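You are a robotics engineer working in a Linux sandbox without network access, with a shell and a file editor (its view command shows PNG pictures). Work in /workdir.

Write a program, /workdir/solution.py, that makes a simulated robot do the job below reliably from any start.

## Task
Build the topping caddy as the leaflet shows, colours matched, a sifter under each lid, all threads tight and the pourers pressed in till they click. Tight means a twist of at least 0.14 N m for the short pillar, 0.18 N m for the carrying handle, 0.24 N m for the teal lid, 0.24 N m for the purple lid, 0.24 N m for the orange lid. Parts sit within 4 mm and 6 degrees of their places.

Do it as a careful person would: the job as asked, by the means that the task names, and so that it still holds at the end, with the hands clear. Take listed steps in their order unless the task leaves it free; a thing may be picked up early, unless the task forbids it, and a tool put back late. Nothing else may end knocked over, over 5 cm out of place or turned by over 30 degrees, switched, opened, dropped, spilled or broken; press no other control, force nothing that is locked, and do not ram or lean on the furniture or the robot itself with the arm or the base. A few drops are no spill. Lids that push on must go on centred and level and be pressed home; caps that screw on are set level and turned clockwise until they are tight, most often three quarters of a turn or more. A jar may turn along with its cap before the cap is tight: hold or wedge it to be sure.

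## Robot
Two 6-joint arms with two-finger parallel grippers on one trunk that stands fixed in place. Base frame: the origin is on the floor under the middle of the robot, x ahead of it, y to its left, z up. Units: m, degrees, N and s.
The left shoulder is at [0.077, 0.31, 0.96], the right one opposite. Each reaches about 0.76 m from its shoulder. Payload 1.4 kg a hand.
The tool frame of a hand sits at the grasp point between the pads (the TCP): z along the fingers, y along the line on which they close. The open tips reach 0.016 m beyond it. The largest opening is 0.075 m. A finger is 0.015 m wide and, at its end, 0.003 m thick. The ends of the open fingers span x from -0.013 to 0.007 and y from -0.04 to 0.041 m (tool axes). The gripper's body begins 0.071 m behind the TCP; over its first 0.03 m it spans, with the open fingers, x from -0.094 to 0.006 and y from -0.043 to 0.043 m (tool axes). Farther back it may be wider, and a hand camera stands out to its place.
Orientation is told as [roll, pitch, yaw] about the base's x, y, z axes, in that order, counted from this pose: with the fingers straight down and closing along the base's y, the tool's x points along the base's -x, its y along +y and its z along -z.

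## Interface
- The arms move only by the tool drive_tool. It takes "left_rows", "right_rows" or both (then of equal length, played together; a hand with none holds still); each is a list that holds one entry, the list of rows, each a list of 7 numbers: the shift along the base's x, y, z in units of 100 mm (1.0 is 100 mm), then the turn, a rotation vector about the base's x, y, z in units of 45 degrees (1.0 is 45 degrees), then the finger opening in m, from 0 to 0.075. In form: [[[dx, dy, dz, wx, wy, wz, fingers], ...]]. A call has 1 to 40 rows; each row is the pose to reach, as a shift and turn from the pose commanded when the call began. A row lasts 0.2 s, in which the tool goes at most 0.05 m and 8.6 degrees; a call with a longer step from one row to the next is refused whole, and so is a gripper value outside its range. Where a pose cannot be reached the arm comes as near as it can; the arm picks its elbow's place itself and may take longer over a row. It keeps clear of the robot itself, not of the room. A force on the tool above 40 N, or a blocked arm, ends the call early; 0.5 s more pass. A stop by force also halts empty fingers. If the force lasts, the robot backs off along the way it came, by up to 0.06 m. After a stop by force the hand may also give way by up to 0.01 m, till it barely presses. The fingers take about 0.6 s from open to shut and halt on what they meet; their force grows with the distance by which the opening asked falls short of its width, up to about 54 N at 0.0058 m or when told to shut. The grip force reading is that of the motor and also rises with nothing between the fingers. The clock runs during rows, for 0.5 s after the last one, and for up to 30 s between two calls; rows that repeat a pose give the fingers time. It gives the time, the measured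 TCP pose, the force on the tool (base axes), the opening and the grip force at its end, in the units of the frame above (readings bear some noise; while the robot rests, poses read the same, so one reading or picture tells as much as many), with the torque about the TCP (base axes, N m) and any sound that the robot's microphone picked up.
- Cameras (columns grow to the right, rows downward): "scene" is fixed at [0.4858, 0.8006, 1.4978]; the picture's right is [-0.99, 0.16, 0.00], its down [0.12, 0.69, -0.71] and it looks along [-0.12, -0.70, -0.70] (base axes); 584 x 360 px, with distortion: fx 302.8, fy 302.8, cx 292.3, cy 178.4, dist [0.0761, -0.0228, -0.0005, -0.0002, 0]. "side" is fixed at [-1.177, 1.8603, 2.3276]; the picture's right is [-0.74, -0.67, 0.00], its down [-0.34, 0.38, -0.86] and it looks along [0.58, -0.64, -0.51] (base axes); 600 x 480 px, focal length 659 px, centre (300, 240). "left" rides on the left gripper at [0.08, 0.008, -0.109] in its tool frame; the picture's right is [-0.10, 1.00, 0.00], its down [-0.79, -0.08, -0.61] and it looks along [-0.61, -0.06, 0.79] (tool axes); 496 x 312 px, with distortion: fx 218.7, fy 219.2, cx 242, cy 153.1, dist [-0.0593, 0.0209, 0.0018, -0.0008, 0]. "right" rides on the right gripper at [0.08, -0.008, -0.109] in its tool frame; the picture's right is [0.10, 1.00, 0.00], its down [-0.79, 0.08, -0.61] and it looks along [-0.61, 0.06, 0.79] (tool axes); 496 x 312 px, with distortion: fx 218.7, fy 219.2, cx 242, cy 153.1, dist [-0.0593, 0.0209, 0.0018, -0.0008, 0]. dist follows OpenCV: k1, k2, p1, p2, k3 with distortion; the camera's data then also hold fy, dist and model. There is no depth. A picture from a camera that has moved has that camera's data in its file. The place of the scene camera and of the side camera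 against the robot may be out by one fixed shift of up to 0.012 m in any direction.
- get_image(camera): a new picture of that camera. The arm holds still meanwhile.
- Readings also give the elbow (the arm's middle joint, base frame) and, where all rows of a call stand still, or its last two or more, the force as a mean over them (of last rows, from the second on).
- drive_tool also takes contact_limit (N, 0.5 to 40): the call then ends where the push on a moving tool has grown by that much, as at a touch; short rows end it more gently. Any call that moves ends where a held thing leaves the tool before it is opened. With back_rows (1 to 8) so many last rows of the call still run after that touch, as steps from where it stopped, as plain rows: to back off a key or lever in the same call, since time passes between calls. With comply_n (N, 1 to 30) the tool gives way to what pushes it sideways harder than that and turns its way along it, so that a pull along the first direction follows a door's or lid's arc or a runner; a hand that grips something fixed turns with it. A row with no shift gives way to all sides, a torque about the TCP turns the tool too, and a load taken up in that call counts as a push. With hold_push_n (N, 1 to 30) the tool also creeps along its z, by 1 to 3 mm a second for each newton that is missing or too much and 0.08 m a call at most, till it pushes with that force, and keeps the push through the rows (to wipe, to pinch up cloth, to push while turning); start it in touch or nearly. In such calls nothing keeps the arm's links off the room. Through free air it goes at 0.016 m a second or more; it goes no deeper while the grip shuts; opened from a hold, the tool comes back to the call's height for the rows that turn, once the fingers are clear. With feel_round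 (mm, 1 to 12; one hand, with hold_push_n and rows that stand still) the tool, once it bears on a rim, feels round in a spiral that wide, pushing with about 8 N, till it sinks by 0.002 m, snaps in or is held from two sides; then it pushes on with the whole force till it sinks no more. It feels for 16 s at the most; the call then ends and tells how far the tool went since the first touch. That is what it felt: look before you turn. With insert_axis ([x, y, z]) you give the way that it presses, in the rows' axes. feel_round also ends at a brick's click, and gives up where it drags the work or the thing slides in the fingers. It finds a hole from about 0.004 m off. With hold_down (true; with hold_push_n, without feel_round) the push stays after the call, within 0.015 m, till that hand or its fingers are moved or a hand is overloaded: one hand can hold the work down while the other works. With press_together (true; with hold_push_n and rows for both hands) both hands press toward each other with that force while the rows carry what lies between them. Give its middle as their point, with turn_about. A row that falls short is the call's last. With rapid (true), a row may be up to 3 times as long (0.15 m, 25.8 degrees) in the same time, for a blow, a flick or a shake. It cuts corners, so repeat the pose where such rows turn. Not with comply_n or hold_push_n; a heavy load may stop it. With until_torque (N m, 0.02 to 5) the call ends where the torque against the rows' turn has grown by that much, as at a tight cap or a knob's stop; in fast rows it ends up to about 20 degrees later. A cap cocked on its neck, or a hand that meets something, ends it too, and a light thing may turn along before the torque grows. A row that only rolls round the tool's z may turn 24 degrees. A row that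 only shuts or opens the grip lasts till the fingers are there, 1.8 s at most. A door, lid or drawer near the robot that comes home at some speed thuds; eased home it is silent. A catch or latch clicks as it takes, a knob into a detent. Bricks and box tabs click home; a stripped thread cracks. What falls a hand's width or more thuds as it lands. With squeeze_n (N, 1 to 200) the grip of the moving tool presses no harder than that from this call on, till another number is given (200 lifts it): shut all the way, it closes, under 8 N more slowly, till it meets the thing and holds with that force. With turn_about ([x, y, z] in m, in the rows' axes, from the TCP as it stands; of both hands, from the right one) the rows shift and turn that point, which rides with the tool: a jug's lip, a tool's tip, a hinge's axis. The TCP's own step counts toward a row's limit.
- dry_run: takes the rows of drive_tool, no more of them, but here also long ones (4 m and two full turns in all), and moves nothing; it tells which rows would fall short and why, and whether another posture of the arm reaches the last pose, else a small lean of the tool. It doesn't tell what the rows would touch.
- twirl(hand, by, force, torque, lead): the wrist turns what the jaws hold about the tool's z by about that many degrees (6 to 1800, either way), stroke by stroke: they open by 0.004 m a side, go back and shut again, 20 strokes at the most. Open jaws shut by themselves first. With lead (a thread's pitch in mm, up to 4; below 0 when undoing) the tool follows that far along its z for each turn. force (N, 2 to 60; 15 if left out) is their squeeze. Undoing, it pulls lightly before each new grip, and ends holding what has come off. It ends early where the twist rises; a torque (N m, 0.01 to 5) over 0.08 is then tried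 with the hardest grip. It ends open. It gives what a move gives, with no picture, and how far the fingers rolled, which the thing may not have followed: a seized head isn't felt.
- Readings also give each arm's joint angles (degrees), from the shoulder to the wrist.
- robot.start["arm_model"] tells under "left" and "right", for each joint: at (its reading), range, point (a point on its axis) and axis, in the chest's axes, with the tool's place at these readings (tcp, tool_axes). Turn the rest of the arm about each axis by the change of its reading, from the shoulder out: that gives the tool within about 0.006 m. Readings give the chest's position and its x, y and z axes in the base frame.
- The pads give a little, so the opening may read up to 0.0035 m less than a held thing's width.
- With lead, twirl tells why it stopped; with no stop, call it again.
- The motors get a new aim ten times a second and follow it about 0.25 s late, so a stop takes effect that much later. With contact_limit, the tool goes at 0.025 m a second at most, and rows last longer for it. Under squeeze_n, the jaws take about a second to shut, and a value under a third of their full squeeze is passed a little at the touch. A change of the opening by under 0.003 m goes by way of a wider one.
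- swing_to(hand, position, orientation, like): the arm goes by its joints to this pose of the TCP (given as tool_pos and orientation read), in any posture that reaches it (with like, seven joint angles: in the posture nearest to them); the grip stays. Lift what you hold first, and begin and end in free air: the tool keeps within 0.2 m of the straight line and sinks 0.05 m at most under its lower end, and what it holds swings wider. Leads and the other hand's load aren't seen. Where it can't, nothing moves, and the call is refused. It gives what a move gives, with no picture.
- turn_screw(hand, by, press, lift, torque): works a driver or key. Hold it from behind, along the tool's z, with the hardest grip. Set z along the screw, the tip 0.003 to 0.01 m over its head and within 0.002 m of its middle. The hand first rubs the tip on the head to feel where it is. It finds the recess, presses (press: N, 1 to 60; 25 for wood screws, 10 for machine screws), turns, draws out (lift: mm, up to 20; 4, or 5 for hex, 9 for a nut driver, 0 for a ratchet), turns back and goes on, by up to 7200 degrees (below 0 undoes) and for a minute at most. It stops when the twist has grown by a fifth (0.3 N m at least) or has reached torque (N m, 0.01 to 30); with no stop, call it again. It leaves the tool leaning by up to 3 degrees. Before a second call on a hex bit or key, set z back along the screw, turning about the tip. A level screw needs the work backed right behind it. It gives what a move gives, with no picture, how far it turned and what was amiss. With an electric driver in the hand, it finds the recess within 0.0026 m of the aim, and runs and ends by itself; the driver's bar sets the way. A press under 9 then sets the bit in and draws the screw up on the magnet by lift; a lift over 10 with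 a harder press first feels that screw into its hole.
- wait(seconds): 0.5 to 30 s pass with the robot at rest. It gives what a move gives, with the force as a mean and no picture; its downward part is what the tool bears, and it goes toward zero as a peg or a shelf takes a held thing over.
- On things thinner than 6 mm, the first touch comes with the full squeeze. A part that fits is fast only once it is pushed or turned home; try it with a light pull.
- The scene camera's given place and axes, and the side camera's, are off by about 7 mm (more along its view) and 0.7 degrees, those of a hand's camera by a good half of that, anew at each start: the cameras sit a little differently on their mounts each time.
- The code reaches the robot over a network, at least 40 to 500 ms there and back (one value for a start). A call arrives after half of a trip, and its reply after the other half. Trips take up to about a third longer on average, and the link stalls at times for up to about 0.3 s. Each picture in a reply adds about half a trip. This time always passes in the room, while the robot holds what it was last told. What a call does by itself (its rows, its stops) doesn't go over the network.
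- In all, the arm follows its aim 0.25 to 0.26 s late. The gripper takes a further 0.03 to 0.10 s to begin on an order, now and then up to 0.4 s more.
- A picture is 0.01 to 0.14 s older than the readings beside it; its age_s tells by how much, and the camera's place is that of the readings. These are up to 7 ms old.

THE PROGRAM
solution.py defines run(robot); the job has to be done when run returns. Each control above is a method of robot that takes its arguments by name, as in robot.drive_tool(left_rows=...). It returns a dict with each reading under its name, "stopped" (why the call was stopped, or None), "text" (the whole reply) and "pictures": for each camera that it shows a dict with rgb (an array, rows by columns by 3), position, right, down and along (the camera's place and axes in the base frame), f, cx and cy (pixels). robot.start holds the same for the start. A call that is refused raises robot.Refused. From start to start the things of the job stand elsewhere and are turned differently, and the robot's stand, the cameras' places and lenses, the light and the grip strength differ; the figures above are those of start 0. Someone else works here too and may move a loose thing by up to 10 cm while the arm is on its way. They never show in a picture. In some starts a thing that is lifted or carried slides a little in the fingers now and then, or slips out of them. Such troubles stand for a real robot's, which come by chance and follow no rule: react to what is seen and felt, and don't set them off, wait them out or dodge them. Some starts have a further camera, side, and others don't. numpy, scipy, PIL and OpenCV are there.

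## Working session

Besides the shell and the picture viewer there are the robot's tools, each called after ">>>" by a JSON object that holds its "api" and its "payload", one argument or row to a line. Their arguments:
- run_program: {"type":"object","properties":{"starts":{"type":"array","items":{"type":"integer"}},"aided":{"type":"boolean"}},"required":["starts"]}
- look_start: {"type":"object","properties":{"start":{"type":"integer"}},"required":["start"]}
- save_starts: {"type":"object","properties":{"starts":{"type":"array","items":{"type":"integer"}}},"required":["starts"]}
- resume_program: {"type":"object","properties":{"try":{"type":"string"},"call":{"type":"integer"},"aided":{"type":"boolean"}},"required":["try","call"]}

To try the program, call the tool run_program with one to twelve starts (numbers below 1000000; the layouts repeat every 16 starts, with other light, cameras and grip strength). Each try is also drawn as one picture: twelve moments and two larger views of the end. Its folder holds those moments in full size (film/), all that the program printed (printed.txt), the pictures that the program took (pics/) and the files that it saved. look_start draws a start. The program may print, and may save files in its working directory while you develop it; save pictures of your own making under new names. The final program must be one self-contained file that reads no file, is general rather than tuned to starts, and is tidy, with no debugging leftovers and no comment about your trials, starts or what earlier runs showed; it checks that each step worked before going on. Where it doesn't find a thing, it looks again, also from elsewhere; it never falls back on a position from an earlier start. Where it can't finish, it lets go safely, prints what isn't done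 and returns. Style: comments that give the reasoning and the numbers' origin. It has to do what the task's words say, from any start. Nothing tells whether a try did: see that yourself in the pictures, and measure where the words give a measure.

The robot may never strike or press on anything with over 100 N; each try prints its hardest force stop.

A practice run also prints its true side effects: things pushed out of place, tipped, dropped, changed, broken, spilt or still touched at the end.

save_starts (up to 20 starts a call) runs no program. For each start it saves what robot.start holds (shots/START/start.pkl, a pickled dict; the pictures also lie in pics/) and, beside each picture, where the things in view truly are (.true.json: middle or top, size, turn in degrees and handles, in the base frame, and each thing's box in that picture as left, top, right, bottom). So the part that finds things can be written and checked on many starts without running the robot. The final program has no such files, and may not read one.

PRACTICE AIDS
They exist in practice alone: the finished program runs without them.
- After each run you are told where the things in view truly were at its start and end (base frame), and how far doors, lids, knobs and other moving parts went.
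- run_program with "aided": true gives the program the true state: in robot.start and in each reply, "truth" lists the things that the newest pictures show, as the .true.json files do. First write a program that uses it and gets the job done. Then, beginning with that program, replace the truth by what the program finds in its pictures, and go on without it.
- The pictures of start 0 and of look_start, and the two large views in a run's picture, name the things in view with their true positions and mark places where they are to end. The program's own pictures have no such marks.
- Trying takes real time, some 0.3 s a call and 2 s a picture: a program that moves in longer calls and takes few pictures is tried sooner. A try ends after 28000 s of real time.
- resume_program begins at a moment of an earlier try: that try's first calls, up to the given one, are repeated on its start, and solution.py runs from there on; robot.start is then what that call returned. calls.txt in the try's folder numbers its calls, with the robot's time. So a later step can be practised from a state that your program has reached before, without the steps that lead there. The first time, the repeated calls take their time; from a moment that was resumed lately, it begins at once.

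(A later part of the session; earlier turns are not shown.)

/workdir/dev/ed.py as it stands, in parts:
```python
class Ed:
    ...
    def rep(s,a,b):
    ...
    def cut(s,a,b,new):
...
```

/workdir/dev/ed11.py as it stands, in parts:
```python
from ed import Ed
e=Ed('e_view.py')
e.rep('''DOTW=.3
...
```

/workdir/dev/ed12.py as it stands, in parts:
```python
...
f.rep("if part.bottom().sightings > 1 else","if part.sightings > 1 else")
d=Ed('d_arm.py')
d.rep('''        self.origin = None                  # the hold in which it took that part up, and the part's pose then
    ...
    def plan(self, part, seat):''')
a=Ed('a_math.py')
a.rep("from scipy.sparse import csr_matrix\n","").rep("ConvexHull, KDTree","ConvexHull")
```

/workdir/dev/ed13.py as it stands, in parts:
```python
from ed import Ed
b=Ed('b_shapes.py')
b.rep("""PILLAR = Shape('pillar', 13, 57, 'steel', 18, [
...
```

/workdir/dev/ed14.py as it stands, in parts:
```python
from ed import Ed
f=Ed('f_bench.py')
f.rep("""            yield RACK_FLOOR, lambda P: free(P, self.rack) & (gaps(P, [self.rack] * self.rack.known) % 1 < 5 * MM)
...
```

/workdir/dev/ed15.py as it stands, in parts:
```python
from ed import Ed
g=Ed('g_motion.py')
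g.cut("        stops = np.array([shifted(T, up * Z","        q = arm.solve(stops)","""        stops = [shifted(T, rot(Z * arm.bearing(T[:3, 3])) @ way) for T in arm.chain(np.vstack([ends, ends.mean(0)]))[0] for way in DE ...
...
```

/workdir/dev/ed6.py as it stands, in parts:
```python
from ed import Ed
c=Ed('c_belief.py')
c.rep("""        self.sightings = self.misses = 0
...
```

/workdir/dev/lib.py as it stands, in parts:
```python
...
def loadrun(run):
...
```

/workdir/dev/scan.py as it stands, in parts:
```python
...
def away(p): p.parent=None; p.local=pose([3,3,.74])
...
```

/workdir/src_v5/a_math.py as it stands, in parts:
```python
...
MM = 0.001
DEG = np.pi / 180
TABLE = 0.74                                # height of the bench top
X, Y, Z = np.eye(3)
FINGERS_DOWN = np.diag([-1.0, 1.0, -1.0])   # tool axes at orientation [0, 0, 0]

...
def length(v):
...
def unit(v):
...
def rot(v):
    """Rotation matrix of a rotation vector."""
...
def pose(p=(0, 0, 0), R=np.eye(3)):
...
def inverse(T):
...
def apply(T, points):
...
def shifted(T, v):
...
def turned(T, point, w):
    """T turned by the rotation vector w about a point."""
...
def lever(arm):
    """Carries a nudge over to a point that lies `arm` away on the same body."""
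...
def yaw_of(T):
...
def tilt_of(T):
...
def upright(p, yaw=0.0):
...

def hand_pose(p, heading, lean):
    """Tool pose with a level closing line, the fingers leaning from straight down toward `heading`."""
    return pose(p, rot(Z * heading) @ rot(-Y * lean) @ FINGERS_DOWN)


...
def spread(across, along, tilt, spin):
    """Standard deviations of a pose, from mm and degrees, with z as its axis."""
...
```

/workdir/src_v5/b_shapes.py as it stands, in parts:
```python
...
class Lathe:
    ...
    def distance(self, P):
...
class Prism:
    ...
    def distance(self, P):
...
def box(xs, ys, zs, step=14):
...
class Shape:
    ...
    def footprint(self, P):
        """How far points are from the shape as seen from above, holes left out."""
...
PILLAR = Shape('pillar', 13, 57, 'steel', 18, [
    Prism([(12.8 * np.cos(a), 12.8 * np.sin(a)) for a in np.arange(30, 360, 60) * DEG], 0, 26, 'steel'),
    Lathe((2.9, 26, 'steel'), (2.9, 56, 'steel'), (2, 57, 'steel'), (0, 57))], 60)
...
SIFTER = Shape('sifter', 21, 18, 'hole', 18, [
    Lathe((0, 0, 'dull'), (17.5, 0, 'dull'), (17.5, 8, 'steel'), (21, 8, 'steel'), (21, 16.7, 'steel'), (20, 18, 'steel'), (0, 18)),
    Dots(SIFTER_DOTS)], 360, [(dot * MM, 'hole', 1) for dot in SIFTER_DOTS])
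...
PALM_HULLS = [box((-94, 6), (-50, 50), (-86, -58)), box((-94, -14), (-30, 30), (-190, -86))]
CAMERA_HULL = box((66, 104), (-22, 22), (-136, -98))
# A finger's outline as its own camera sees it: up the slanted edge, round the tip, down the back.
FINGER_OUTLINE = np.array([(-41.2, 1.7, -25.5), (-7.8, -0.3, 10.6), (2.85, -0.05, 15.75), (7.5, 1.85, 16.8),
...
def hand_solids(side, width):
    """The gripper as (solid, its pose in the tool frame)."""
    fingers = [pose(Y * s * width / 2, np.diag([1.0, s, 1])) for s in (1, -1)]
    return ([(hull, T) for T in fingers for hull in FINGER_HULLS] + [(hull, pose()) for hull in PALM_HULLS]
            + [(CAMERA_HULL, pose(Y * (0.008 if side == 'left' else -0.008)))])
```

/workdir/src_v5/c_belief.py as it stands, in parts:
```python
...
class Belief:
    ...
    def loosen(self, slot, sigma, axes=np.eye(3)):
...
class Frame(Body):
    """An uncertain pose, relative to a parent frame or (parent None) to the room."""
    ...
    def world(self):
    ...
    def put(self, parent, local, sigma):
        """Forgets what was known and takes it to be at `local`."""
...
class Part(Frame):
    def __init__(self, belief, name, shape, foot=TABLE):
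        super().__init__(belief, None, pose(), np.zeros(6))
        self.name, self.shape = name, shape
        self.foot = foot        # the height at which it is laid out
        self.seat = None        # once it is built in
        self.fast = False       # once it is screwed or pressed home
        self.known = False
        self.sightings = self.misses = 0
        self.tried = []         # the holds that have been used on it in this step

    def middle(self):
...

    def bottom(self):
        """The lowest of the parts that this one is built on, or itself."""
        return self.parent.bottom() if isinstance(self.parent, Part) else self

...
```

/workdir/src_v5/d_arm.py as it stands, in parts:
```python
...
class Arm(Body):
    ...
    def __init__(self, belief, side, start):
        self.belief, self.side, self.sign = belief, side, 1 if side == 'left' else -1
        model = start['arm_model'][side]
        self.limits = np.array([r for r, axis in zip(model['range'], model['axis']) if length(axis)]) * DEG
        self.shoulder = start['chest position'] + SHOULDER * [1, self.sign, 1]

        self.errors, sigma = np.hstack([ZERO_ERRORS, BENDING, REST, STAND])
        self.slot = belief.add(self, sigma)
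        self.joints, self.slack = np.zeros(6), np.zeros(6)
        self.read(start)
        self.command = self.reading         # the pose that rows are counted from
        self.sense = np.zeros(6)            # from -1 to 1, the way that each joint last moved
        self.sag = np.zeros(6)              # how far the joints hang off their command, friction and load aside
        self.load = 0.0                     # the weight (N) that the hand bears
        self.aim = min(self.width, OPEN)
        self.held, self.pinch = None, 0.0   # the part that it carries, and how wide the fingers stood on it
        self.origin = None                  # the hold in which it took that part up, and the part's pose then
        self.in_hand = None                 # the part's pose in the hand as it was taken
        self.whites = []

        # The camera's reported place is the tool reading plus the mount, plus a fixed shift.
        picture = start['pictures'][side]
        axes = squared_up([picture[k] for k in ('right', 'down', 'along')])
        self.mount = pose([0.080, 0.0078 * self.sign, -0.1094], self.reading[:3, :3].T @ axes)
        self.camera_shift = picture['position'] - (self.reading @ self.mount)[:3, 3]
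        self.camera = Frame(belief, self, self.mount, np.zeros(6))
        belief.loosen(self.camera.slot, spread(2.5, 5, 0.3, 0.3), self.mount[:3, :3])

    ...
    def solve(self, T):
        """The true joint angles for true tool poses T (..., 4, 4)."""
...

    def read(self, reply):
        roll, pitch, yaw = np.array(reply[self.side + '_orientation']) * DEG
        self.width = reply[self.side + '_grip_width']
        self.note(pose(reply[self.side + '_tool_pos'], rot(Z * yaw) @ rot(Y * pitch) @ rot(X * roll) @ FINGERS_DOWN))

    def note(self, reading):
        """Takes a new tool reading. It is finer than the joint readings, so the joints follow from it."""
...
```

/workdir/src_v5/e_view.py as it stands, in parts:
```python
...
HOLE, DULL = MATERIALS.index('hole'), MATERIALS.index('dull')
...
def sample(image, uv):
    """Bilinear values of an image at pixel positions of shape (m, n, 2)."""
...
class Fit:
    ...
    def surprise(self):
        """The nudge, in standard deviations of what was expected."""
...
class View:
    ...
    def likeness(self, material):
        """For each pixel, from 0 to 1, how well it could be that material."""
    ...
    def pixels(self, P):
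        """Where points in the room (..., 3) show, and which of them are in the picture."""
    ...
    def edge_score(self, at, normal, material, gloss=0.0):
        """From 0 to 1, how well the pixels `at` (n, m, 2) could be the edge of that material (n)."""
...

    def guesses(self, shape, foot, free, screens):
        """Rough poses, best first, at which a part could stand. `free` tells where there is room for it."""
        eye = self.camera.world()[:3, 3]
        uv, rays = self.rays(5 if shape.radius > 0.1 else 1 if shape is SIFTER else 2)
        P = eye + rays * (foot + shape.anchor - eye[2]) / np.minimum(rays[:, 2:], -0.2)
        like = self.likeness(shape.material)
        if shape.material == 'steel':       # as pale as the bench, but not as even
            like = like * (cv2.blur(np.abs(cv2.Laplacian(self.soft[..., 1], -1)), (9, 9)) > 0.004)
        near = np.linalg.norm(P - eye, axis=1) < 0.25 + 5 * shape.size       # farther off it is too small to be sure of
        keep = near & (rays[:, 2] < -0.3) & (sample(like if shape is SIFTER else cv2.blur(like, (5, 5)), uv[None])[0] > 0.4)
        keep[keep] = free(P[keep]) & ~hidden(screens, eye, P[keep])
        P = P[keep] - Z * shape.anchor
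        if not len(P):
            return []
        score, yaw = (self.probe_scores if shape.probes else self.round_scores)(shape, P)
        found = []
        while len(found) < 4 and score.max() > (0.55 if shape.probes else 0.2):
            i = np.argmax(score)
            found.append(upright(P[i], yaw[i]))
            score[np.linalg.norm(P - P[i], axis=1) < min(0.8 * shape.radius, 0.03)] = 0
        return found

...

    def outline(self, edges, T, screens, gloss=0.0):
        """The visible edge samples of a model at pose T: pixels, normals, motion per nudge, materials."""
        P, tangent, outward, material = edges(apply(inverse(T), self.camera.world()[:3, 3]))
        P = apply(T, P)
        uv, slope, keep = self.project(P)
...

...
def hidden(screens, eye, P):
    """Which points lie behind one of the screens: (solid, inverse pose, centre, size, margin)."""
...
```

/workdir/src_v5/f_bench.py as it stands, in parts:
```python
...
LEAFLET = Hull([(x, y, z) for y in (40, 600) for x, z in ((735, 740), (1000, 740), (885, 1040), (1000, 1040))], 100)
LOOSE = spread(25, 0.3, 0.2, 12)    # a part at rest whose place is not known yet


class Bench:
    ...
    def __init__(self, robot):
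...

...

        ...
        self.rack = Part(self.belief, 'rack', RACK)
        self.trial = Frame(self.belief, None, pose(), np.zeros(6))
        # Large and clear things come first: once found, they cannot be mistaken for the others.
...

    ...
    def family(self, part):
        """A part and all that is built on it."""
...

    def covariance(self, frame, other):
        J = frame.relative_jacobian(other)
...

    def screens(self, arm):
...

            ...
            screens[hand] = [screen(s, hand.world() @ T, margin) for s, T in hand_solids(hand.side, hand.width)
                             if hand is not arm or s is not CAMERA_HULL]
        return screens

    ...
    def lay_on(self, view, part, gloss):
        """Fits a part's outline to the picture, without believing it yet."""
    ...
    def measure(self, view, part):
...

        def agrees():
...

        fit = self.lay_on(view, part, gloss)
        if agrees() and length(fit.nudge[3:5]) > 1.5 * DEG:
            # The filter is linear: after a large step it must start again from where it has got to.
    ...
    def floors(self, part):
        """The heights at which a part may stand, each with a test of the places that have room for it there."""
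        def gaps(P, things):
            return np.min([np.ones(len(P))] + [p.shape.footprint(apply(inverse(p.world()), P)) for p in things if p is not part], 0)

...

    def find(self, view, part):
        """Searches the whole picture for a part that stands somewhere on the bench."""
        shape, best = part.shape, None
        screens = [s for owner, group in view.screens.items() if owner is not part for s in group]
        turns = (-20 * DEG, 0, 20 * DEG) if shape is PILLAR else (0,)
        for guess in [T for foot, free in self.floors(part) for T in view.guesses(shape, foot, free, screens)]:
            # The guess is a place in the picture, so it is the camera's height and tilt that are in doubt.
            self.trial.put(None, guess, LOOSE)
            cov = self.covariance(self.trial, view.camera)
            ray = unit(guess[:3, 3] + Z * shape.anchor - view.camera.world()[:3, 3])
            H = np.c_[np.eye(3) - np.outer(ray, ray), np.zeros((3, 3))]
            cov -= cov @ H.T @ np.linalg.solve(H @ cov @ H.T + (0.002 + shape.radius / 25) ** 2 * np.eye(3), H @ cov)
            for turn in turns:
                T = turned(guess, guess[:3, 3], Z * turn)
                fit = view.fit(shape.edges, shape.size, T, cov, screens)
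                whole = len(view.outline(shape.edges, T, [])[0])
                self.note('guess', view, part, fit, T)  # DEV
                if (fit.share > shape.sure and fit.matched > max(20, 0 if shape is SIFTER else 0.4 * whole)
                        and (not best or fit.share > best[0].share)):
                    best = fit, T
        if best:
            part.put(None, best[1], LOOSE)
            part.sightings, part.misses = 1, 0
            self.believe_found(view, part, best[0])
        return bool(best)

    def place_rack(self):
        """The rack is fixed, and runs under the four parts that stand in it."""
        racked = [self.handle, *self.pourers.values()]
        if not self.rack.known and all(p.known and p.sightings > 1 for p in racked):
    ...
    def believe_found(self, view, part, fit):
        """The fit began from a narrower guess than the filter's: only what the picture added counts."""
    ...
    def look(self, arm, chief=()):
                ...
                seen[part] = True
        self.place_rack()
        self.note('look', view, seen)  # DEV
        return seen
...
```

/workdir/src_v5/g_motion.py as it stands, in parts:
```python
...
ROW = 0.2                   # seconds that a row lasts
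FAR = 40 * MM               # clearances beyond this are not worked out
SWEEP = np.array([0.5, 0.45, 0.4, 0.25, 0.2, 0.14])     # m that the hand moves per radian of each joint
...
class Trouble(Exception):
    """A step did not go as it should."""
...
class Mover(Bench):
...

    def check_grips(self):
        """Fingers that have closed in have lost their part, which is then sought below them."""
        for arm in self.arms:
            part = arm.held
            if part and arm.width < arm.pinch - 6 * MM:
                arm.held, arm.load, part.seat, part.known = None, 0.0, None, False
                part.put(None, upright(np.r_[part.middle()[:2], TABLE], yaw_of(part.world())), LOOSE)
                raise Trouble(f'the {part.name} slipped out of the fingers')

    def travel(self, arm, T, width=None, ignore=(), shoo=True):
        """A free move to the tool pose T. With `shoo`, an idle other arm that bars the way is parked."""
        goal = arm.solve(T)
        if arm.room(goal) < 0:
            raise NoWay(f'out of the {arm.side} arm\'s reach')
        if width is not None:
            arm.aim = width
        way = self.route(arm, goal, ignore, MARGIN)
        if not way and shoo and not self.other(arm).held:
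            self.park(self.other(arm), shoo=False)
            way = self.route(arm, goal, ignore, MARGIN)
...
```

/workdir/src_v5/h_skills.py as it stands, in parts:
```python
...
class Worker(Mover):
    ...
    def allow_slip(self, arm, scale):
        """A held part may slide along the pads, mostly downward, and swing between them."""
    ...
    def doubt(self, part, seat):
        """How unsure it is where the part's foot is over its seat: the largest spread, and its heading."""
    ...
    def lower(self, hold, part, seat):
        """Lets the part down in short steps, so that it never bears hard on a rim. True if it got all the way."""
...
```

```bash
cd /workdir/dev; cat mock.py virt.py lib.py ed.py
```

```text
# logic test without the simulator: an ideal robot and eyes that always agree
from virt import *
import random,traceback
class Refused(Exception): pass
class Mock(Job):
    calls=0; turnt=0; pfail=0
    def call(self,control,**k):
        self.calls+=1; side=[s for s in('left','right') if s+'_rows' in k][0]; arm=getattr(self,side); rows=np.array(k[side+'_rows'][0])
        assert len(rows)<=40 and 0<=rows[:,6].min() and rows[:,6].max()<=.075
        d=np.diff(rows[:,:6],axis=0,prepend=np.zeros((1,6))); assert np.linalg.norm(d[:,:3],axis=1).max()<.5 and np.linalg.norm(d[:,3:],axis=1).max()*45<8.6
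        stop=None
        if 'until_torque' in k:
            self.turnt+=1
            if self.turnt%3==0: stop='torque'; rows=rows[:2]
        T=nudged(arm.command,rows[-1,:6]*np.repeat([.1,45*DEG],3)); q=arm.ideal_solve(T)
        if (q<arm.limits[:,0]).any() or (q>arm.limits[:,1]).any(): print('LIMIT',side,(q/DEG).round())
        arm.note(T); arm.width=max(rows[-1,6],getattr(arm,'on',0) if rows[-1,6]==0 else 0)
        self.snaps+=1
        return {'stopped':stop,'text':'',side+'_ft_torque':[0,0,.6]}
    def grasp(self,hold,part):
        hold.arm.on=hold.grip.width
        if random.random()<self.pfail/(2 if part.shape.kind=='shaker' else 10): hold.arm.on=0
        super().grasp(hold,part)
    def tighten_aloft(self,whole,shaker):
        self.other(whole.arm).on=.045*(random.random()>self.pfail*3); super().tighten_aloft(whole,shaker)
    def look(self,arm,chief=()):
        self.calls+=1; self.belief.cov*=.5; self.belief.cov+=1e-12*np.eye(len(self.belief.cov))
        for p in self.missing(): p.known=True; p.sightings=2
        v=random.random()>self.pfail
        return {p:v for p in self.parts}
    def lower(self,*a): return super().lower(*a) and random.random()>self.pfail*3
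    def route(self,arm,goal,ignore,margin):
        w=super().route(arm,goal,ignore,margin)
        if not w and margin<MARGIN: print('NOWAY',arm.side,self.clearance(arm,np.array([arm.posture(),goal])),arm.world()[:3,3],[f.name for f in traceback.extract_stack()[-7:-1]])
        return w
    def note(self,what,*a):
        if what=='done': print(self.done,a[0].name,self.calls,end='; ',flush=True)
for n in map(int,sys.argv[2:]):
    random.seed(n); b=setup(n); b.__class__=Mock; b.pfail=float(sys.argv[1]); b.robot.Refused=Refused; b.belief.cov*=0.01
    t=time.time()
    try: whole(None,b)
    except Exception: traceback.print_exc()
    print('%.0fs'%(time.time()-t))
# virtual execution of the plan on the true layouts
from lib import *
import sys,time
def setup(n):
    s0=pickle.load(open('/workdir/shots/0/start.pkl','rb')); r=Fake(); r.start=s0; b=Job(r); truth=truth_of(n); sift=[t for t in truth if t['name']=='sifter insert']
    f=glob.glob(f'/workdir/runs/028_start{n+16}/ck_survey.pkl') or glob.glob('/workdir/runs/009_start0/ck_survey.pkl'); old=pickle.load(open(f[0],'rb'))
    off=np.array([t for t in truth if t['name']=='carrying handle'][0]['centre'])-old.handle.world()[:3,3]
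    for p,o in zip(b.parts,old.parts):
        c=[t for t in truth if t['name']==TN.get(p.name,p.name)]
        t=c[0] if c else (sift.pop() if 'sifter' in p.name and sift else None)
        if t is None: t=dict(centre=o.world()[:3,3]+off if o.world()[1,3]<0 else [.4,-.33],yaw=0)
        p.local=upright([*t['centre'][:2],p.foot],t['yaw']*DEG)
        p.known=True; p.sightings=3
    b.place_rack(); return b
if __name__=='__main__':
  for n in map(int,sys.argv[1:]):
    b=setup(n); t0=time.time(); out=[]; print(n,end=' ')
    for part,seat,fin,way in b.steps():
        seat=seat(); s,take,give=b.plan(part,seat)
        o='%s%s %.1f'%(part.name[0] if ' ' in part.name else '',part.shape.kind[:3],s)+(' %s%d'%(take.arm.side[0].upper(),take.lean/DEG) if s else ' XXX')
        part.parent,part.local,part.seat=seat.parent,pose(seat.at),seat
        if part is b.pillar:
            W=b.way_to_work(); T=W[-1]; b.base.local=T
        if part.shape.kind=='lid': b.parts=[p for p in b.parts if p is part or p.parent is not part.parent]
        if way and s:
            try:
                M=[]; b.note=lambda w,*a: w=='meeting' and M.append(' M%.1f %s %d %d'%(a[0],(a[1].foot*100).round().astype(int),a[1].heading/DEG,a[1].facing/DEG))
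                b.meeting(give,part); o+=M[0]
            except Trouble as x: o+=str(x)
            s=.1
        if s<.6 or part.shape.kind=='sifter': out.append(o)
    print(' | '.join(out),'%.0fs'%(time.time()-t0),flush=True)
import glob,sys,pickle
for _f in sorted(glob.glob('/workdir/src/*.py')): exec(compile(open(_f).read(),_f,'exec'))
np.set_printoptions(suppress=True,linewidth=220,precision=3)
def overlay(pic,items,scale=2,crop=None,flip=True):
    im=cv2.resize(pic['rgb'][...,::-1],None,fx=scale,fy=scale,interpolation=cv2.INTER_CUBIC)
    for uv,col in items:
        for q in uv:
            if np.abs(q).max()<2000: cv2.circle(im,tuple((((q+.5)*scale-.5)*16).astype(int).tolist()),16,col,-1,cv2.LINE_AA,4)
    if crop: im=im[crop[1]*scale:crop[3]*scale,crop[0]*scale:crop[2]*scale]
    return cv2.rotate(im,cv2.ROTATE_180) if flip else im
sys.path.insert(0,'/workdir')
from mont import mont
def truth_of(start):
    import json
    out=[]
    for f in sorted(glob.glob(f'/workdir/shots/{start%16}/pics/*.true.json')):
        for t in json.load(open(f))['things']:
            if not any(t['name']==o['name'] and np.allclose(t['centre'],o['centre'],atol=.003) for o in out): out.append(t)
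    return out
TN={'base':'caddy base','plate':'guard plate','pillar':'short pillar','handle':'carrying handle'}
def compare(p,truth):
    n=TN.get(p.name,'sifter insert' if 'sifter' in p.name else p.name)
    c=[t for t in truth if t['name']==n]
    if not c: return None
    t=min(c,key=lambda t:length(np.array(t['centre'])-p.middle()))
    return (p.middle()-t['centre'])*1e3,t
def drawall(b,view,pic,scale=2,crop=None):
    items=[]
    for p in b.things():
        if p is b.rack: continue
        o=view.outline(p.shape.edges,p.world(),[s for k,g in b.screens(view.camera.parent).items() if k is not p for s in g])
        items.append((o[0],(0,255,0)))
    return overlay(pic,items,scale,crop)
def loadrun(run):
    f=glob.glob(f'/workdir/runs/{run}*/log.pkl')[0]
    return pickle.load(open(f,'rb'))
def alltruth(st,log):
    out=[]
    for r in [st]+[x[2] for x in log]:
        for t in r.get('truth') or []:
            if not any(t['name']==o['name'] and np.allclose(t['centre'],o['centre'],atol=.003) for o in out): out.append(t)
    return out
class Fake:
    def get_image(s,camera): return s.next
def relook(run,note):
    st,log=loadrun(run); r=Fake(); r.start=st; b=Bench(r); b.note=lambda *a:note(b,*a)
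    for i,(n,k,rep) in enumerate(log):
        if 'left_tool_pos' in rep:
            for a in b.arms: a.read(rep)
        if n=='get_image':
            r.next=rep; b.i=i; b.pic=rep['pictures'][k['camera']]; b.look(b.left if k['camera']=='left' else b.right)
    return b,alltruth(st,log)
exec(compile(open('/workdir/dev/dv.py').read(),'dv.py','exec'))
class Ed:
    def __init__(s,f): s.f='/workdir/src/'+f; s.s=open(s.f).read()
    def rep(s,a,b):
        assert a in s.s,('missing',a)
        s.s=s.s.replace(a,b); s.save(); return s
    def cut(s,a,b,new):
        i=s.s.index(a); j=s.s.index(b,i+1) if b else len(s.s); s.s=s.s[:i]+new+s.s[j:]; s.save(); return s
    def save(s): open(s.f,'w').write(s.s)
```

```bash
cd /workdir/dev; ls -t | head -20; for f in $(ls -t sl*.py | head -2); do echo "== $f"; cat $f; done; cat x5.py tt.py ovs.py rec.py; ls /workdir/runs | tr '\n' ' '
```

```text
sl4.py
sl3.py
sl2.py
hv.py
tt.py
ed15.py
nw2.py
nw.py
dv.py
mock.py
ed14.py
ed13.py
sl.py
hx.py
x5.py
mb.py
ed12.py
de.py
de2.py
ed11.py
== sl4.py
from lib import *
for run in sys.argv[1:]:
    st,log=loadrun(run); ep={}; out=[]
    for i,(n,k,r) in enumerate(log):
        if n!='drive_tool': continue
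        s='left' if 'left_rows' in k else 'right'; R=np.array(k[s+'_rows'][0])
        if R[-1,6]==0: ep.setdefault(s,[i+1,[]])[1].append(r[s+'_grip_width']*1e3)
        elif s in ep:
            i0,w=ep.pop(s)
            if w[0]-min(w)>.45 and not 21<w[0]<25.05: out.append((i0,round(w[0],1),round(min(w)-w[0],1),len(w),int(np.argmin(w))))
    print(run,out)
== sl3.py
import sys,re,glob
for f in sorted(glob.glob('/workdir/runs/03[456]*/log.txt')):
    cur=None; out=[]
    for l in open(f):
        m=re.match(r'\[(\d+)\] plan (.*?) [\d.]+ (left|right) (h.*)',l)
        if m: cur=m.group(2); how=m.group(4); n=0
        m=re.match(r'\[(\d+)\]    see (.) (.*?) (\d+)/(\d+) s ([\d.]+) \[(.*)\]',l)
        if m and m.group(3)==cur:
            n+=1; v=[float(x) for x in m.group(7).split()]
            if 2<=n<=4 and (max(map(abs,v[:3]))>3.5 or max(map(abs,v[3:5]))>4 or int(m.group(4))<.55*int(m.group(5))) and int(m.group(5))>14: out.append('%s %s | %s'%(cur,how.strip(),l.strip()[:110]))
    print(f.split('/')[3]); 
    for o in out: print('    ',re.sub(' +',' ',o))
def drop(b,part,h,rng,spot=None):
    for s in ([spot] if spot is not None else rng.permutation(b.free_spots(part)[:25])):
        score,take,give=b.plan(part,Seat(None,s,0,h,0,0))
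        if score: break
    else: print('no plan',part.name); return
    arm=take.arm; b.pick(take,part)
    T=b.tool_for(part,pose(s+Z*h),give.heading); a=rng.uniform(0,7); v=np.array([np.cos(a),np.sin(a),0])*.022
    b.travel(arm,shifted(T,-2*v))
    b.drive(arm,arm.solve([shifted(T,k*v) for k in (-1.5,-.5,.5,1.5,2.5,3,3)]),[0,OPEN,OPEN,OPEN,OPEN,OPEN,OPEN])
    arm.held,arm.load=None,0; b.call('wait',seconds=2)
    n=TN.get(part.name,'sifter insert' if 'sifter' in part.name else part.name)
    c=[t for t in b.robot.latest if t['name']==n]; t=min(c,key=lambda t:length(np.array(t['centre'])-s)) if c else None
    print('DROP',part.name,'h %.0f'%(h/MM),'at',s,'->',t and (t['centre'],t['yaw'],t['tilt']))
    b.parts.remove(part); P=np.array(t['centre']) if t and t['centre'][2]>.7 else s
    for turn,el in ((0,58),(40,45)): b.glance(b.nearer_arm(P),P,.3,turn*DEG,el*DEG)
    c=[t for t in b.robot.latest if t['name']==n]; print('   later',[(t['centre'],t['yaw'],t['tilt']) for t in c],len(b.robot.log))
    b.checkpoint('done_drop%d'%len(b.robot.log))
def experiment(r):
    b=Job(r); logged(b); b.survey(); steps=list(b.steps()); k=int(os.getcwd().split('start')[-1].split('/')[0]) if 'start' in os.getcwd() else int(r.start['left_tool_pos'][0]*1e4); print(os.getcwd(),k); rng=np.random.default_rng(k)
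    for s in steps[:3]: b.fit(s); b.done+=1; b.note('done',s.part)
    L=[b.pourers['red'],b.shakers['teal'],b.lids['orange'],b.sifters[0],b.cruets['green'],b.pourers['green'],b.handle,b.shakers['purple'],b.cruets['red'],b.lids['teal'],b.sifters[1],b.pourers['yellow']]
    for p in L:
        try: drop(b,p,rng.uniform(.05,.15),rng)
        except Trouble as x: print('T',x); b.free_hands()
from lib import *
# tt.py RUN from to names...: true poses per call
st,log=loadrun(sys.argv[1]); prev=None
for i in range(int(sys.argv[2])-1,min(int(sys.argv[3]),len(log))):
    n,k,r=log[i]; s='left' if 'left_rows' in k or k.get('camera')=='left' else 'right'
    T=[(t['name'].split()[0][:3]+t['name'].split()[1][:3],(np.array(t['centre'])*1e3).round().astype(int).tolist(),t['yaw'],t['tilt']) for t in r.get('truth') or [] if any(a in t['name'] for a in sys.argv[4:])]
    print(i+1,n[:5],s[0],len(k.get(s+'_rows',[[]])[0]),(np.array(r.get(s+'_tool_pos',[0]))*1e3).round(),r.get(s+'_orientation'),r.get(s+'_wrist_force'),r.get(s+'_grip_width'),T if T!=prev else '')
    prev=T
import cv2,sys,glob,numpy as np
# ovs.py RUN:i[:x0,y0,x1,y1] ...
ims=[]
for a in sys.argv[1:]:
    r,i,*c=a.split(':'); run=glob.glob(f'/workdir/runs/{r}*')[0]; im=cv2.imread(f'{run}/ov/{int(i):03d}.jpg'); x0,y0,x1,y1=map(int,c[0].split(',')) if c else (236,150,756,624)
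    im=cv2.resize(im[y0:y1,x0:x1],(460,420)); cv2.putText(im,r[-2:]+':'+i,(4,14),0,.5,(0,0,255)); ims.append(im)
while len(ims)%3: ims.append(ims[0]*0)
cv2.imwrite('/workdir/v/a.png',np.vstack([np.hstack(ims[i:i+3]) for i in range(0,len(ims),3)]))
# development wrapper: records all calls, so that a try can be replayed offline
import pickle,time,copy
class Recorder:
    def __init__(s,robot): s._r=robot; s.start=robot.start; s.Refused=robot.Refused; s.log=[]; s.truth={}; s.take(robot.start)
    def take(s,r):
        if r.get('truth') is not None:
            s.latest=r['truth']
    def __getattr__(s,name):
        if name.startswith('_') or name=='latest': raise AttributeError(name)
        f=getattr(s._r,name)
        def g(**k):
            r=f(**k); s.log.append((name,k,r)); s.take(r); return r
        return g
    def save(s): pickle.dump((s.start,s.log),open('log.pkl','wb'))
002_start0 003_start0 004_start0 005_start0 006_start0 006_start3 006_start7 007_start0 007_start3 008_start0 009_start0 010_start0 011_start0 012_start0 013_start0 014_start0 015_start0 016_start0 017_start0 018_start0 019_start0 020_start0 021_start0 022_start0 023_start0 024_start0 025_start0 026_start0 027_start0 028_start17 028_start18 028_start19 028_start20 028_start21 028_start22 028_start23 028_start24 028_start25 028_start26 028_start27 028_start28 029_start32 029_start33 030_start0 031_start0 032_start0 033_start32 034_start33 034_start34 034_start35 034_start36 034_start37 034_start38 034_start39 034_start40 035_start34 035_start37 035_start40 036_start41 036_start42 036_start43 036_start44 036_start45 036_start46 036_start47 036_start48 036_start49 036_start50 036_start51 036_start52 
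```

```bash
cd /workdir/dev; cat > sl5.py <<'E'
from lib import *
from collections import defaultdict
D=defaultdict(list)
for run in [f.split('/')[3] for f in sorted(glob.glob('/workdir/runs/03[456]*/log.pkl'))]:
    st,log=loadrun(run); ep={}
    for i,(n,k,r) in enumerate(log):
        if n!='drive_tool': continue
        s='left' if 'left_rows' in k else 'right'; R=np.array(k[s+'_rows'][0])
        if R[-1,6]==0: ep.setdefault(s,[i+1,[],r[s+'_orientation']])[1].append(r[s+'_grip_width']*1e3)
        elif s in ep:
            i0,w,o=ep.pop(s); D[round(w[0])].append((round(min(w)-w[0],1),run[-2:],i0,len(w),int(np.argmin(w))))
for k in sorted(D): print(k,len(D[k]),sorted(D[k])[:7])
E
python3 sl5.py; grep -h -A1 DROP ../runs/029*/log.txt ../runs/033*/log.txt | cut -c1-200
```

```text
0 1 [(0.0, '43', 568, 9, 0)]
22 110 [(-18.5, '44', 42, 4, 2), (-0.6, '42', 79, 3, 1), (-0.5, '42', 89, 3, 1), (-0.5, '49', 39, 10, 9), (-0.4, '33', 65, 3, 1), (-0.4, '34', 60, 3, 1), (-0.3, '37', 105, 6, 1)]
23 46 [(-1.2, '37', 112, 13, 1), (-1.0, '39', 197, 10, 1), (-0.9, '34', 137, 4, 1), (-0.8, '38', 103, 9, 7), (-0.7, '44', 290, 8, 2), (-0.5, '36', 402, 9, 3), (-0.4, '45', 331, 12, 10)]
24 185 [(-2.8, '45', 68, 3, 1), (-2.7, '33', 85, 3, 1), (-2.7, '51', 86, 3, 1), (-2.5, '33', 80, 3, 1), (-2.5, '35', 85, 3, 1), (-2.5, '37', 100, 5, 1), (-2.5, '42', 64, 3, 1)]
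25 79 [(-3.4, '51', 101, 11, 9), (-3.2, '38', 204, 10, 7), (-3.1, '50', 102, 12, 9), (-3.0, '36', 226, 8, 5), (-3.0, '36', 246, 7, 5), (-3.0, '47', 106, 10, 7), (-2.8, '33', 117, 9, 5)]
26 13 [(-0.9, '42', 143, 12, 7), (-0.2, '36', 260, 9, 2), (-0.1, '39', 227, 11, 2), (0.0, '38', 227, 12, 0), (0.0, '41', 138, 9, 0), (0.0, '42', 168, 10, 0), (0.0, '43', 130, 10, 0)]
27 7 [(-1.3, '44', 158, 7, 2), (-0.1, '33', 161, 8, 1), (0.0, '34', 141, 11, 0), (0.0, '35', 160, 9, 0), (0.0, '47', 143, 11, 0), (0.0, '48', 130, 11, 0), (0.0, '50', 140, 9, 0)]
30 189 [(-0.2, '35', 239, 3, 2), (-0.1, '33', 197, 3, 1), (-0.1, '36', 319, 3, 1), (-0.1, '44', 272, 10, 6), (-0.1, '45', 202, 3, 1), (-0.1, '45', 207, 3, 1), (-0.1, '50', 175, 3, 1)]
31 16 [(-0.3, '44', 257, 3, 1), (-0.1, '51', 211, 3, 1), (0.0, '33', 232, 3, 0), (0.0, '36', 339, 3, 0), (0.0, '39', 263, 3, 0), (0.0, '41', 187, 3, 0), (0.0, '43', 202, 3, 0)]
40 47 [(-0.3, '33', 450, 16, 8), (-0.3, '36', 534, 16, 9), (-0.2, '51', 448, 30, 10), (-0.1, '47', 432, 34, 25), (0.0, '33', 499, 30, 0), (0.0, '33', 553, 7, 0), (0.0, '35', 446, 8, 0)]
41 1 [(-0.2, '51', 420, 16, 14)]
45 34 [(-44.8, '38', 485, 16, 2), (-0.7, '47', 600, 2, 1), (-0.7, '48', 385, 17, 9), (-0.5, '45', 644, 2, 1), (-0.4, '42', 566, 2, 1), (-0.3, '36', 757, 2, 1), (-0.3, '39', 461, 9, 7)]
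46 68 [(-6.2, '46', 271, 8, 6), (-1.6, '44', 654, 2, 1), (-1.5, '36', 664, 2, 1), (-1.4, '48', 546, 2, 1), (-1.3, '36', 846, 2, 1), (-1.0, '35', 650, 2, 1), (-1.0, '42', 740, 2, 1)]
48 1 [(-1.9, '45', 843, 3, 2)]
49 2 [(0.0, '45', 838, 3, 0), (0.0, '45', 848, 3, 0)]
50 11 [(0.0, '33', 600, 3, 0), (0.0, '33', 620, 3, 0), (0.0, '36', 645, 3, 0), (0.0, '38', 648, 3, 0), (0.0, '38', 658, 3, 0), (0.0, '41', 614, 3, 0), (0.0, '44', 591, 3, 0)]
51 338 [(-0.4, '50', 636, 3, 1), (-0.4, '50', 730, 3, 1), (-0.3, '33', 821, 16, 7), (-0.1, '33', 764, 8, 2), (-0.1, '35', 612, 3, 1), (-0.1, '36', 640, 3, 1), (-0.1, '36', 839, 27, 18)]
52 28 [(-1.4, '45', 808, 3, 1), (-1.1, '45', 858, 3, 1), (-1.0, '45', 863, 3, 1), (-0.9, '45', 803, 3, 1), (-0.7, '45', 833, 3, 1), (-0.6, '45', 798, 3, 1), (-0.5, '33', 682, 3, 1)]
53 1 [(-0.5, '45', 778, 3, 2)]grep: ../runs/029*/log.txt: No such file or directory
```

```bash
cd /workdir/dev; cat > ed16.py <<'E'
from ed import Ed
e=Ed('a_math.py')
e.rep('''def hand_pose(p, heading, lean):''','''def tipped(T):
    """T without its turn about its own axis. A tilt under LEANING is left out too."""
    return pose(T[:3, 3], rot(unit(np.cross(Z, T[:3, 2])) * tilt_of(T) * (tilt_of(T) > LEANING)))


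def hand_pose(p, heading, lean):''')
e.rep('''X, Y, Z = np.eye(3)
''','''LEANING, LYING = 8 * DEG, 45 * DEG          # tilts from which a part counts as such
X, Y, Z = np.eye(3)
''')

e=Ed('b_shapes.py')
e.rep('''CAMERA_HULL = box((66, 104), (-22, 22), (-136, -98))
''','''CAMERA_HULLS = [box((66, 104), (-22, 22), (-136, -98)), box((0, 70), (-10, 10), (-130, -114))]     # and its stalk
''')
e.rep('''[(CAMERA_HULL, pose(Y * (0.008 if side == 'left' else -0.008)))])''','''[(hull, pose(Y * (0.008 if side == 'left' else -0.008))) for hull in CAMERA_HULLS])''')

e=Ed('c_belief.py')
e.rep('''        self.known = False
''','''        self.known = False
        self.fallen = False     # then it may be lying on its side
''')
e.rep('''    def bottom(self):''','''    def gaps(self, P):
        """How far points in the room are from it, as seen from above."""
        T = self.world()
        if tilt_of(T) > LYING:
            return self.shape.distance(apply(inverse(T), P * [1, 1, 0] + Z * T[2, 3]))
        return self.shape.footprint(apply(inverse(T), P))

    def bottom(self):''')

e=Ed('d_arm.py')
e.rep('''        self.held, self.pinch = None, 0.0   # the part that it carries, and how wide the fingers stood on it
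''','''        self.held = None                    # the part that it carries
        self.pinch, self.slid = 0.0, False  # if the fingers close farther than this, that part has slid in them
''')
e.rep('''    def read(self, reply):''','''    def allow_slip(self, scale):
        """A held part may slide along the pads, mostly downward, and swing between them."""
        swing = lever(self.held.local[:3, 3] - Z * 6 * MM) @ np.r_[0, 0, 0, Y]
        modes = np.array([np.r_[self.world()[2, :3], 0, 0, 0] * MM, swing * 0.8 * DEG, *np.eye(6)[[0, 2]] * 0.2 * MM])
        self.belief.cov[self.held.slot, self.held.slot] += scale ** 2 * modes.T @ modes

    def read(self, reply):''')

e=Ed('e_view.py')
e.cut('''    def guesses(self''','''    def outline(self''','''    def guesses(self, shape, lying, floor, free, screens):
        """Rough poses, best first, at which a part could stand or lie. `free` tells where there is room for it."""
        eye = self.camera.world()[:3, 3]
        uv, rays = self.rays(5 if shape.radius > 0.1 else 1 if shape is SIFTER else 2)
        P = eye + rays * (floor + (shape.radius if lying else shape.anchor) - eye[2]) / np.minimum(rays[:, 2:], -0.2)
        like = self.likeness(shape.material)
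        if shape.material == 'steel':       # as pale as the bench, but not as even
            like = like * (cv2.blur(np.abs(cv2.Laplacian(self.soft[..., 1], -1)), (9, 9)) > 0.004)
        near = np.linalg.norm(P - eye, axis=1) < 0.25 + 5 * shape.size       # farther off it is too small to be sure of
        keep = near & (rays[:, 2] < -0.3) & (sample(like if shape is SIFTER else cv2.blur(like, (5, 5)), uv[None])[0] > 0.4)
        keep[keep] = free(P[keep]) & ~hidden(screens, eye, P[keep])
        P = P[keep]
        if not len(P):
            return []
        if lying:       # from one stance to the next, its far end moves by 6 mm
            step = 6 * MM / max(shape.anchor, shape.height - shape.anchor)
            stances = [rot(Z * yaw) @ rot(Y * np.pi / 2) for yaw in np.arange(0, 2 * np.pi, step)]
        else:
            stances = [rot(Z * yaw) for yaw in (np.arange(0, shape.symmetry, 7.5 * DEG) if shape.probes else [0])]
        judge = self.probe_scores if shape.probes else self.outline_scores
        scores = np.array([judge(shape, P - R[:, 2] * shape.anchor, R) for R in stances])
        score, found = scores.max(0), []
        while len(found) < 4 and score.max() > (0.55 if shape.probes else 0.2):
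            i = np.argmax(score)
            R = stances[np.argmax(scores[:, i])]
            found.append(pose(P[i] - R[:, 2] * shape.anchor, R))
            score[np.linalg.norm(P - P[i], axis=1) < min(0.8 * shape.radius, 0.03)] = 0
        return found

    def probe_scores(self, shape, P, R):
        """Scores each place, for a part with the axes R, by the colours at its probes."""
        uv, inside = self.pixels(P + np.array([R @ point for point, _, _ in shape.probes])[:, None])
        agree = [1 - np.abs(wanted - sample(self.likeness(material), at[None])[0]) for at, (_, material, wanted) in zip(uv, shape.probes)]
        return (inside * agree).mean(0)

    def outline_scores(self, shape, P, R):
        """Scores each place, for a part with the axes R, by its outline. That hardly changes within 6 cm."""
        score, cells = np.zeros(len(P)), np.round(P[:, :2] / 0.06) @ [1, 1j]
        for cell in np.unique(cells):
            i = cells == cell
            edges = shape.edges((self.camera.world()[:3, 3] - P[i].mean(0)) @ R)
            keep = np.flatnonzero(edges[3] != DULL)
            points, _, outward, material = (a[keep[::len(keep) // 36 + 1]] for a in edges)
            if len(points):
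                at, beyond = (self.pixels(P[i] + (Q @ R.T)[:, None])[0] for Q in (points, points + 1e-3 * outward))
                score[i] = self.edge_score(at, unit(beyond - at), material).mean(0)
        return score

''')

e=Ed('f_bench.py')
e.rep('''LOOSE = spread(25, 0.3, 0.2, 12)    # a part at rest whose place is not known yet
''','''LOOSE = spread(25, 0.3, 0.2, 12)    # a standing part whose place is not known yet
TOPPLED = spread(25, 1.5, 3, 6)     # and one that lies on its side
''')
e.rep('''        self.trial = Frame(''','''        self.seen = set()       # the parts that have been seen since something last happened to them
        self.trial = Frame(''')
e.rep('''    def covariance(self''','''    def shows(self, part):
        return not self.seen.isdisjoint(self.family(part))

    def lose(self, part):
        """A part has got away. It will be sought, first of all below where it was."""
        part.put(None, upright(np.r_[part.middle()[:2], TABLE], yaw_of(part.world())), LOOSE)
        part.seat, part.known, part.fallen = None, False, True

    def unsettle(self, part):
        """Something has shifted unnoticed: this part, or one that it is built on."""
        if part.parent is None:
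            self.belief.loosen(part.slot, spread(4, 0, 0, 2))
        elif part is self.plate and part.parent is self.base:
            self.belief.loosen(part.slot, spread(0, 0, 0, 2))
        elif not part.fast:
            self.belief.loosen(part.slot, spread(1.5, 1.5, 2, 5), part.local[:3, :3])
        if isinstance(part.parent, Part):
            self.unsettle(part.parent)

    def covariance(self''')
e.rep("s is not CAMERA_HULL]","s not in CAMERA_HULLS]")
e.rep('''        if agrees() and length(fit.nudge''','''        if fit.share > max(enough, 0.75) and fit.matched > 30 and fit.surprise() >= 5:      # too clear to be chance
            self.note('unsettle', part, fit)  # DEV
            self.unsettle(part)
            fit = self.lay_on(view, part, gloss)
        if agrees() and length(fit.nudge''')
e.rep('''[p.shape.footprint(apply(inverse(p.world()), P)) for p in things if p is not part]''','''[p.gaps(P) for p in things if p is not part]''')
e.cut('''    def find(self''','''    def place_rack''','''    def find(self, view, part):
        """Searches the whole picture for a part that is somewhere on the bench."""
        shape, best = part.shape, None
        screens = [s for owner, group in view.screens.items() if owner is not part for s in group]
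        stances = (False, True) if part.fallen and shape.height > 3 * shape.radius else (False,)
        for lying, (floor, free) in product(stances, self.floors(part)):
            prior = TOPPLED if lying else LOOSE
            for guess in view.guesses(shape, lying, floor, free, screens):
                # The guess is a place in the picture, so it is the camera's height and tilt that are in doubt.
                self.trial.put(None, guess, prior)
                cov = self.covariance(self.trial, view.camera)
                ray = unit(apply(guess, Z * shape.anchor) - view.camera.world()[:3, 3])
                H = np.c_[np.eye(3) - np.outer(ray, ray), np.zeros((3, 3))]
                cov -= cov @ H.T @ np.linalg.solve(H @ cov @ H.T + (0.002 + shape.radius / 25) ** 2 * np.eye(3), H @ cov)
                for turn in (-20 * DEG, 0, 20 * DEG) if shape is PILLAR and not lying else (0,):
                    T = turned(guess, guess[:3, 3], Z * turn)
                    fit = view.fit(shape.edges, shape.size, T, cov, screens)
                    whole = len(view.outline(shape.edges, T, [])[0])
                    self.note('guess', view, part, fit, T)  # DEV
                    if (fit.share > shape.sure and fit.matched > max(20, 0 if shape is SIFTER else 0.4 * whole)
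                            and (not best or fit.share > best[0].share)):
                        best = fit, T, prior
        if best:
            part.put(None, *best[1:])
            part.sightings, part.misses = 1, 0
            self.believe_found(view, part, best[0])
        return bool(best)

''')
e.rep('''        self.place_rack()
''','''        self.seen.update(part for part in seen if seen[part])
        self.place_rack()
''')

e=Ed('g_motion.py')
e.cut('''    def check_grips(self)''','''    def travel(self''','''    def check_grips(self):
        """Fingers that have closed in have lost their part, or it has slid in them."""
        for arm in self.arms:
            part = arm.held
            if part and arm.width < 2 * MM:
                arm.held, arm.load = None, 0.0
                self.lose(part)
                raise Trouble(f'the {part.name} slipped out of the fingers')
            if part and arm.width < arm.pinch:
                self.mistrust(arm)

    def mistrust(self, arm):
        """The held part is not in the hand as it was. To be safe it is taken to hang much lower."""
        arm.held.put(arm, shifted(arm.in_hand, -SLIDE * arm.world()[2, :3]), spread(1, 1, 1, 1))
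        arm.allow_slip(15)
        arm.pinch, arm.slid = 0.0, True
        raise Trouble(f'the {arm.held.name} has slid in the fingers')

''')
e.rep('''FAR = 40 * MM ''','''SLIDE = 30 * MM             # a jar can slide about this far in the fingers and still hang by its neck
FAR = 40 * MM ''')
E
PYTHONPATH=. python3 ed16.py; cp -r ../src_v5 /tmp/v5check 2>/dev/null; diff -rq ../src ../src_v5
```

```text
Files ../src/a_math.py and ../src_v5/a_math.py differ
Files ../src/b_shapes.py and ../src_v5/b_shapes.py differ
Files ../src/c_belief.py and ../src_v5/c_belief.py differ
Files ../src/d_arm.py and ../src_v5/d_arm.py differ
Files ../src/e_view.py and ../src_v5/e_view.py differ
Files ../src/f_bench.py and ../src_v5/f_bench.py differ
Files ../src/g_motion.py and ../src_v5/g_motion.py differ
```

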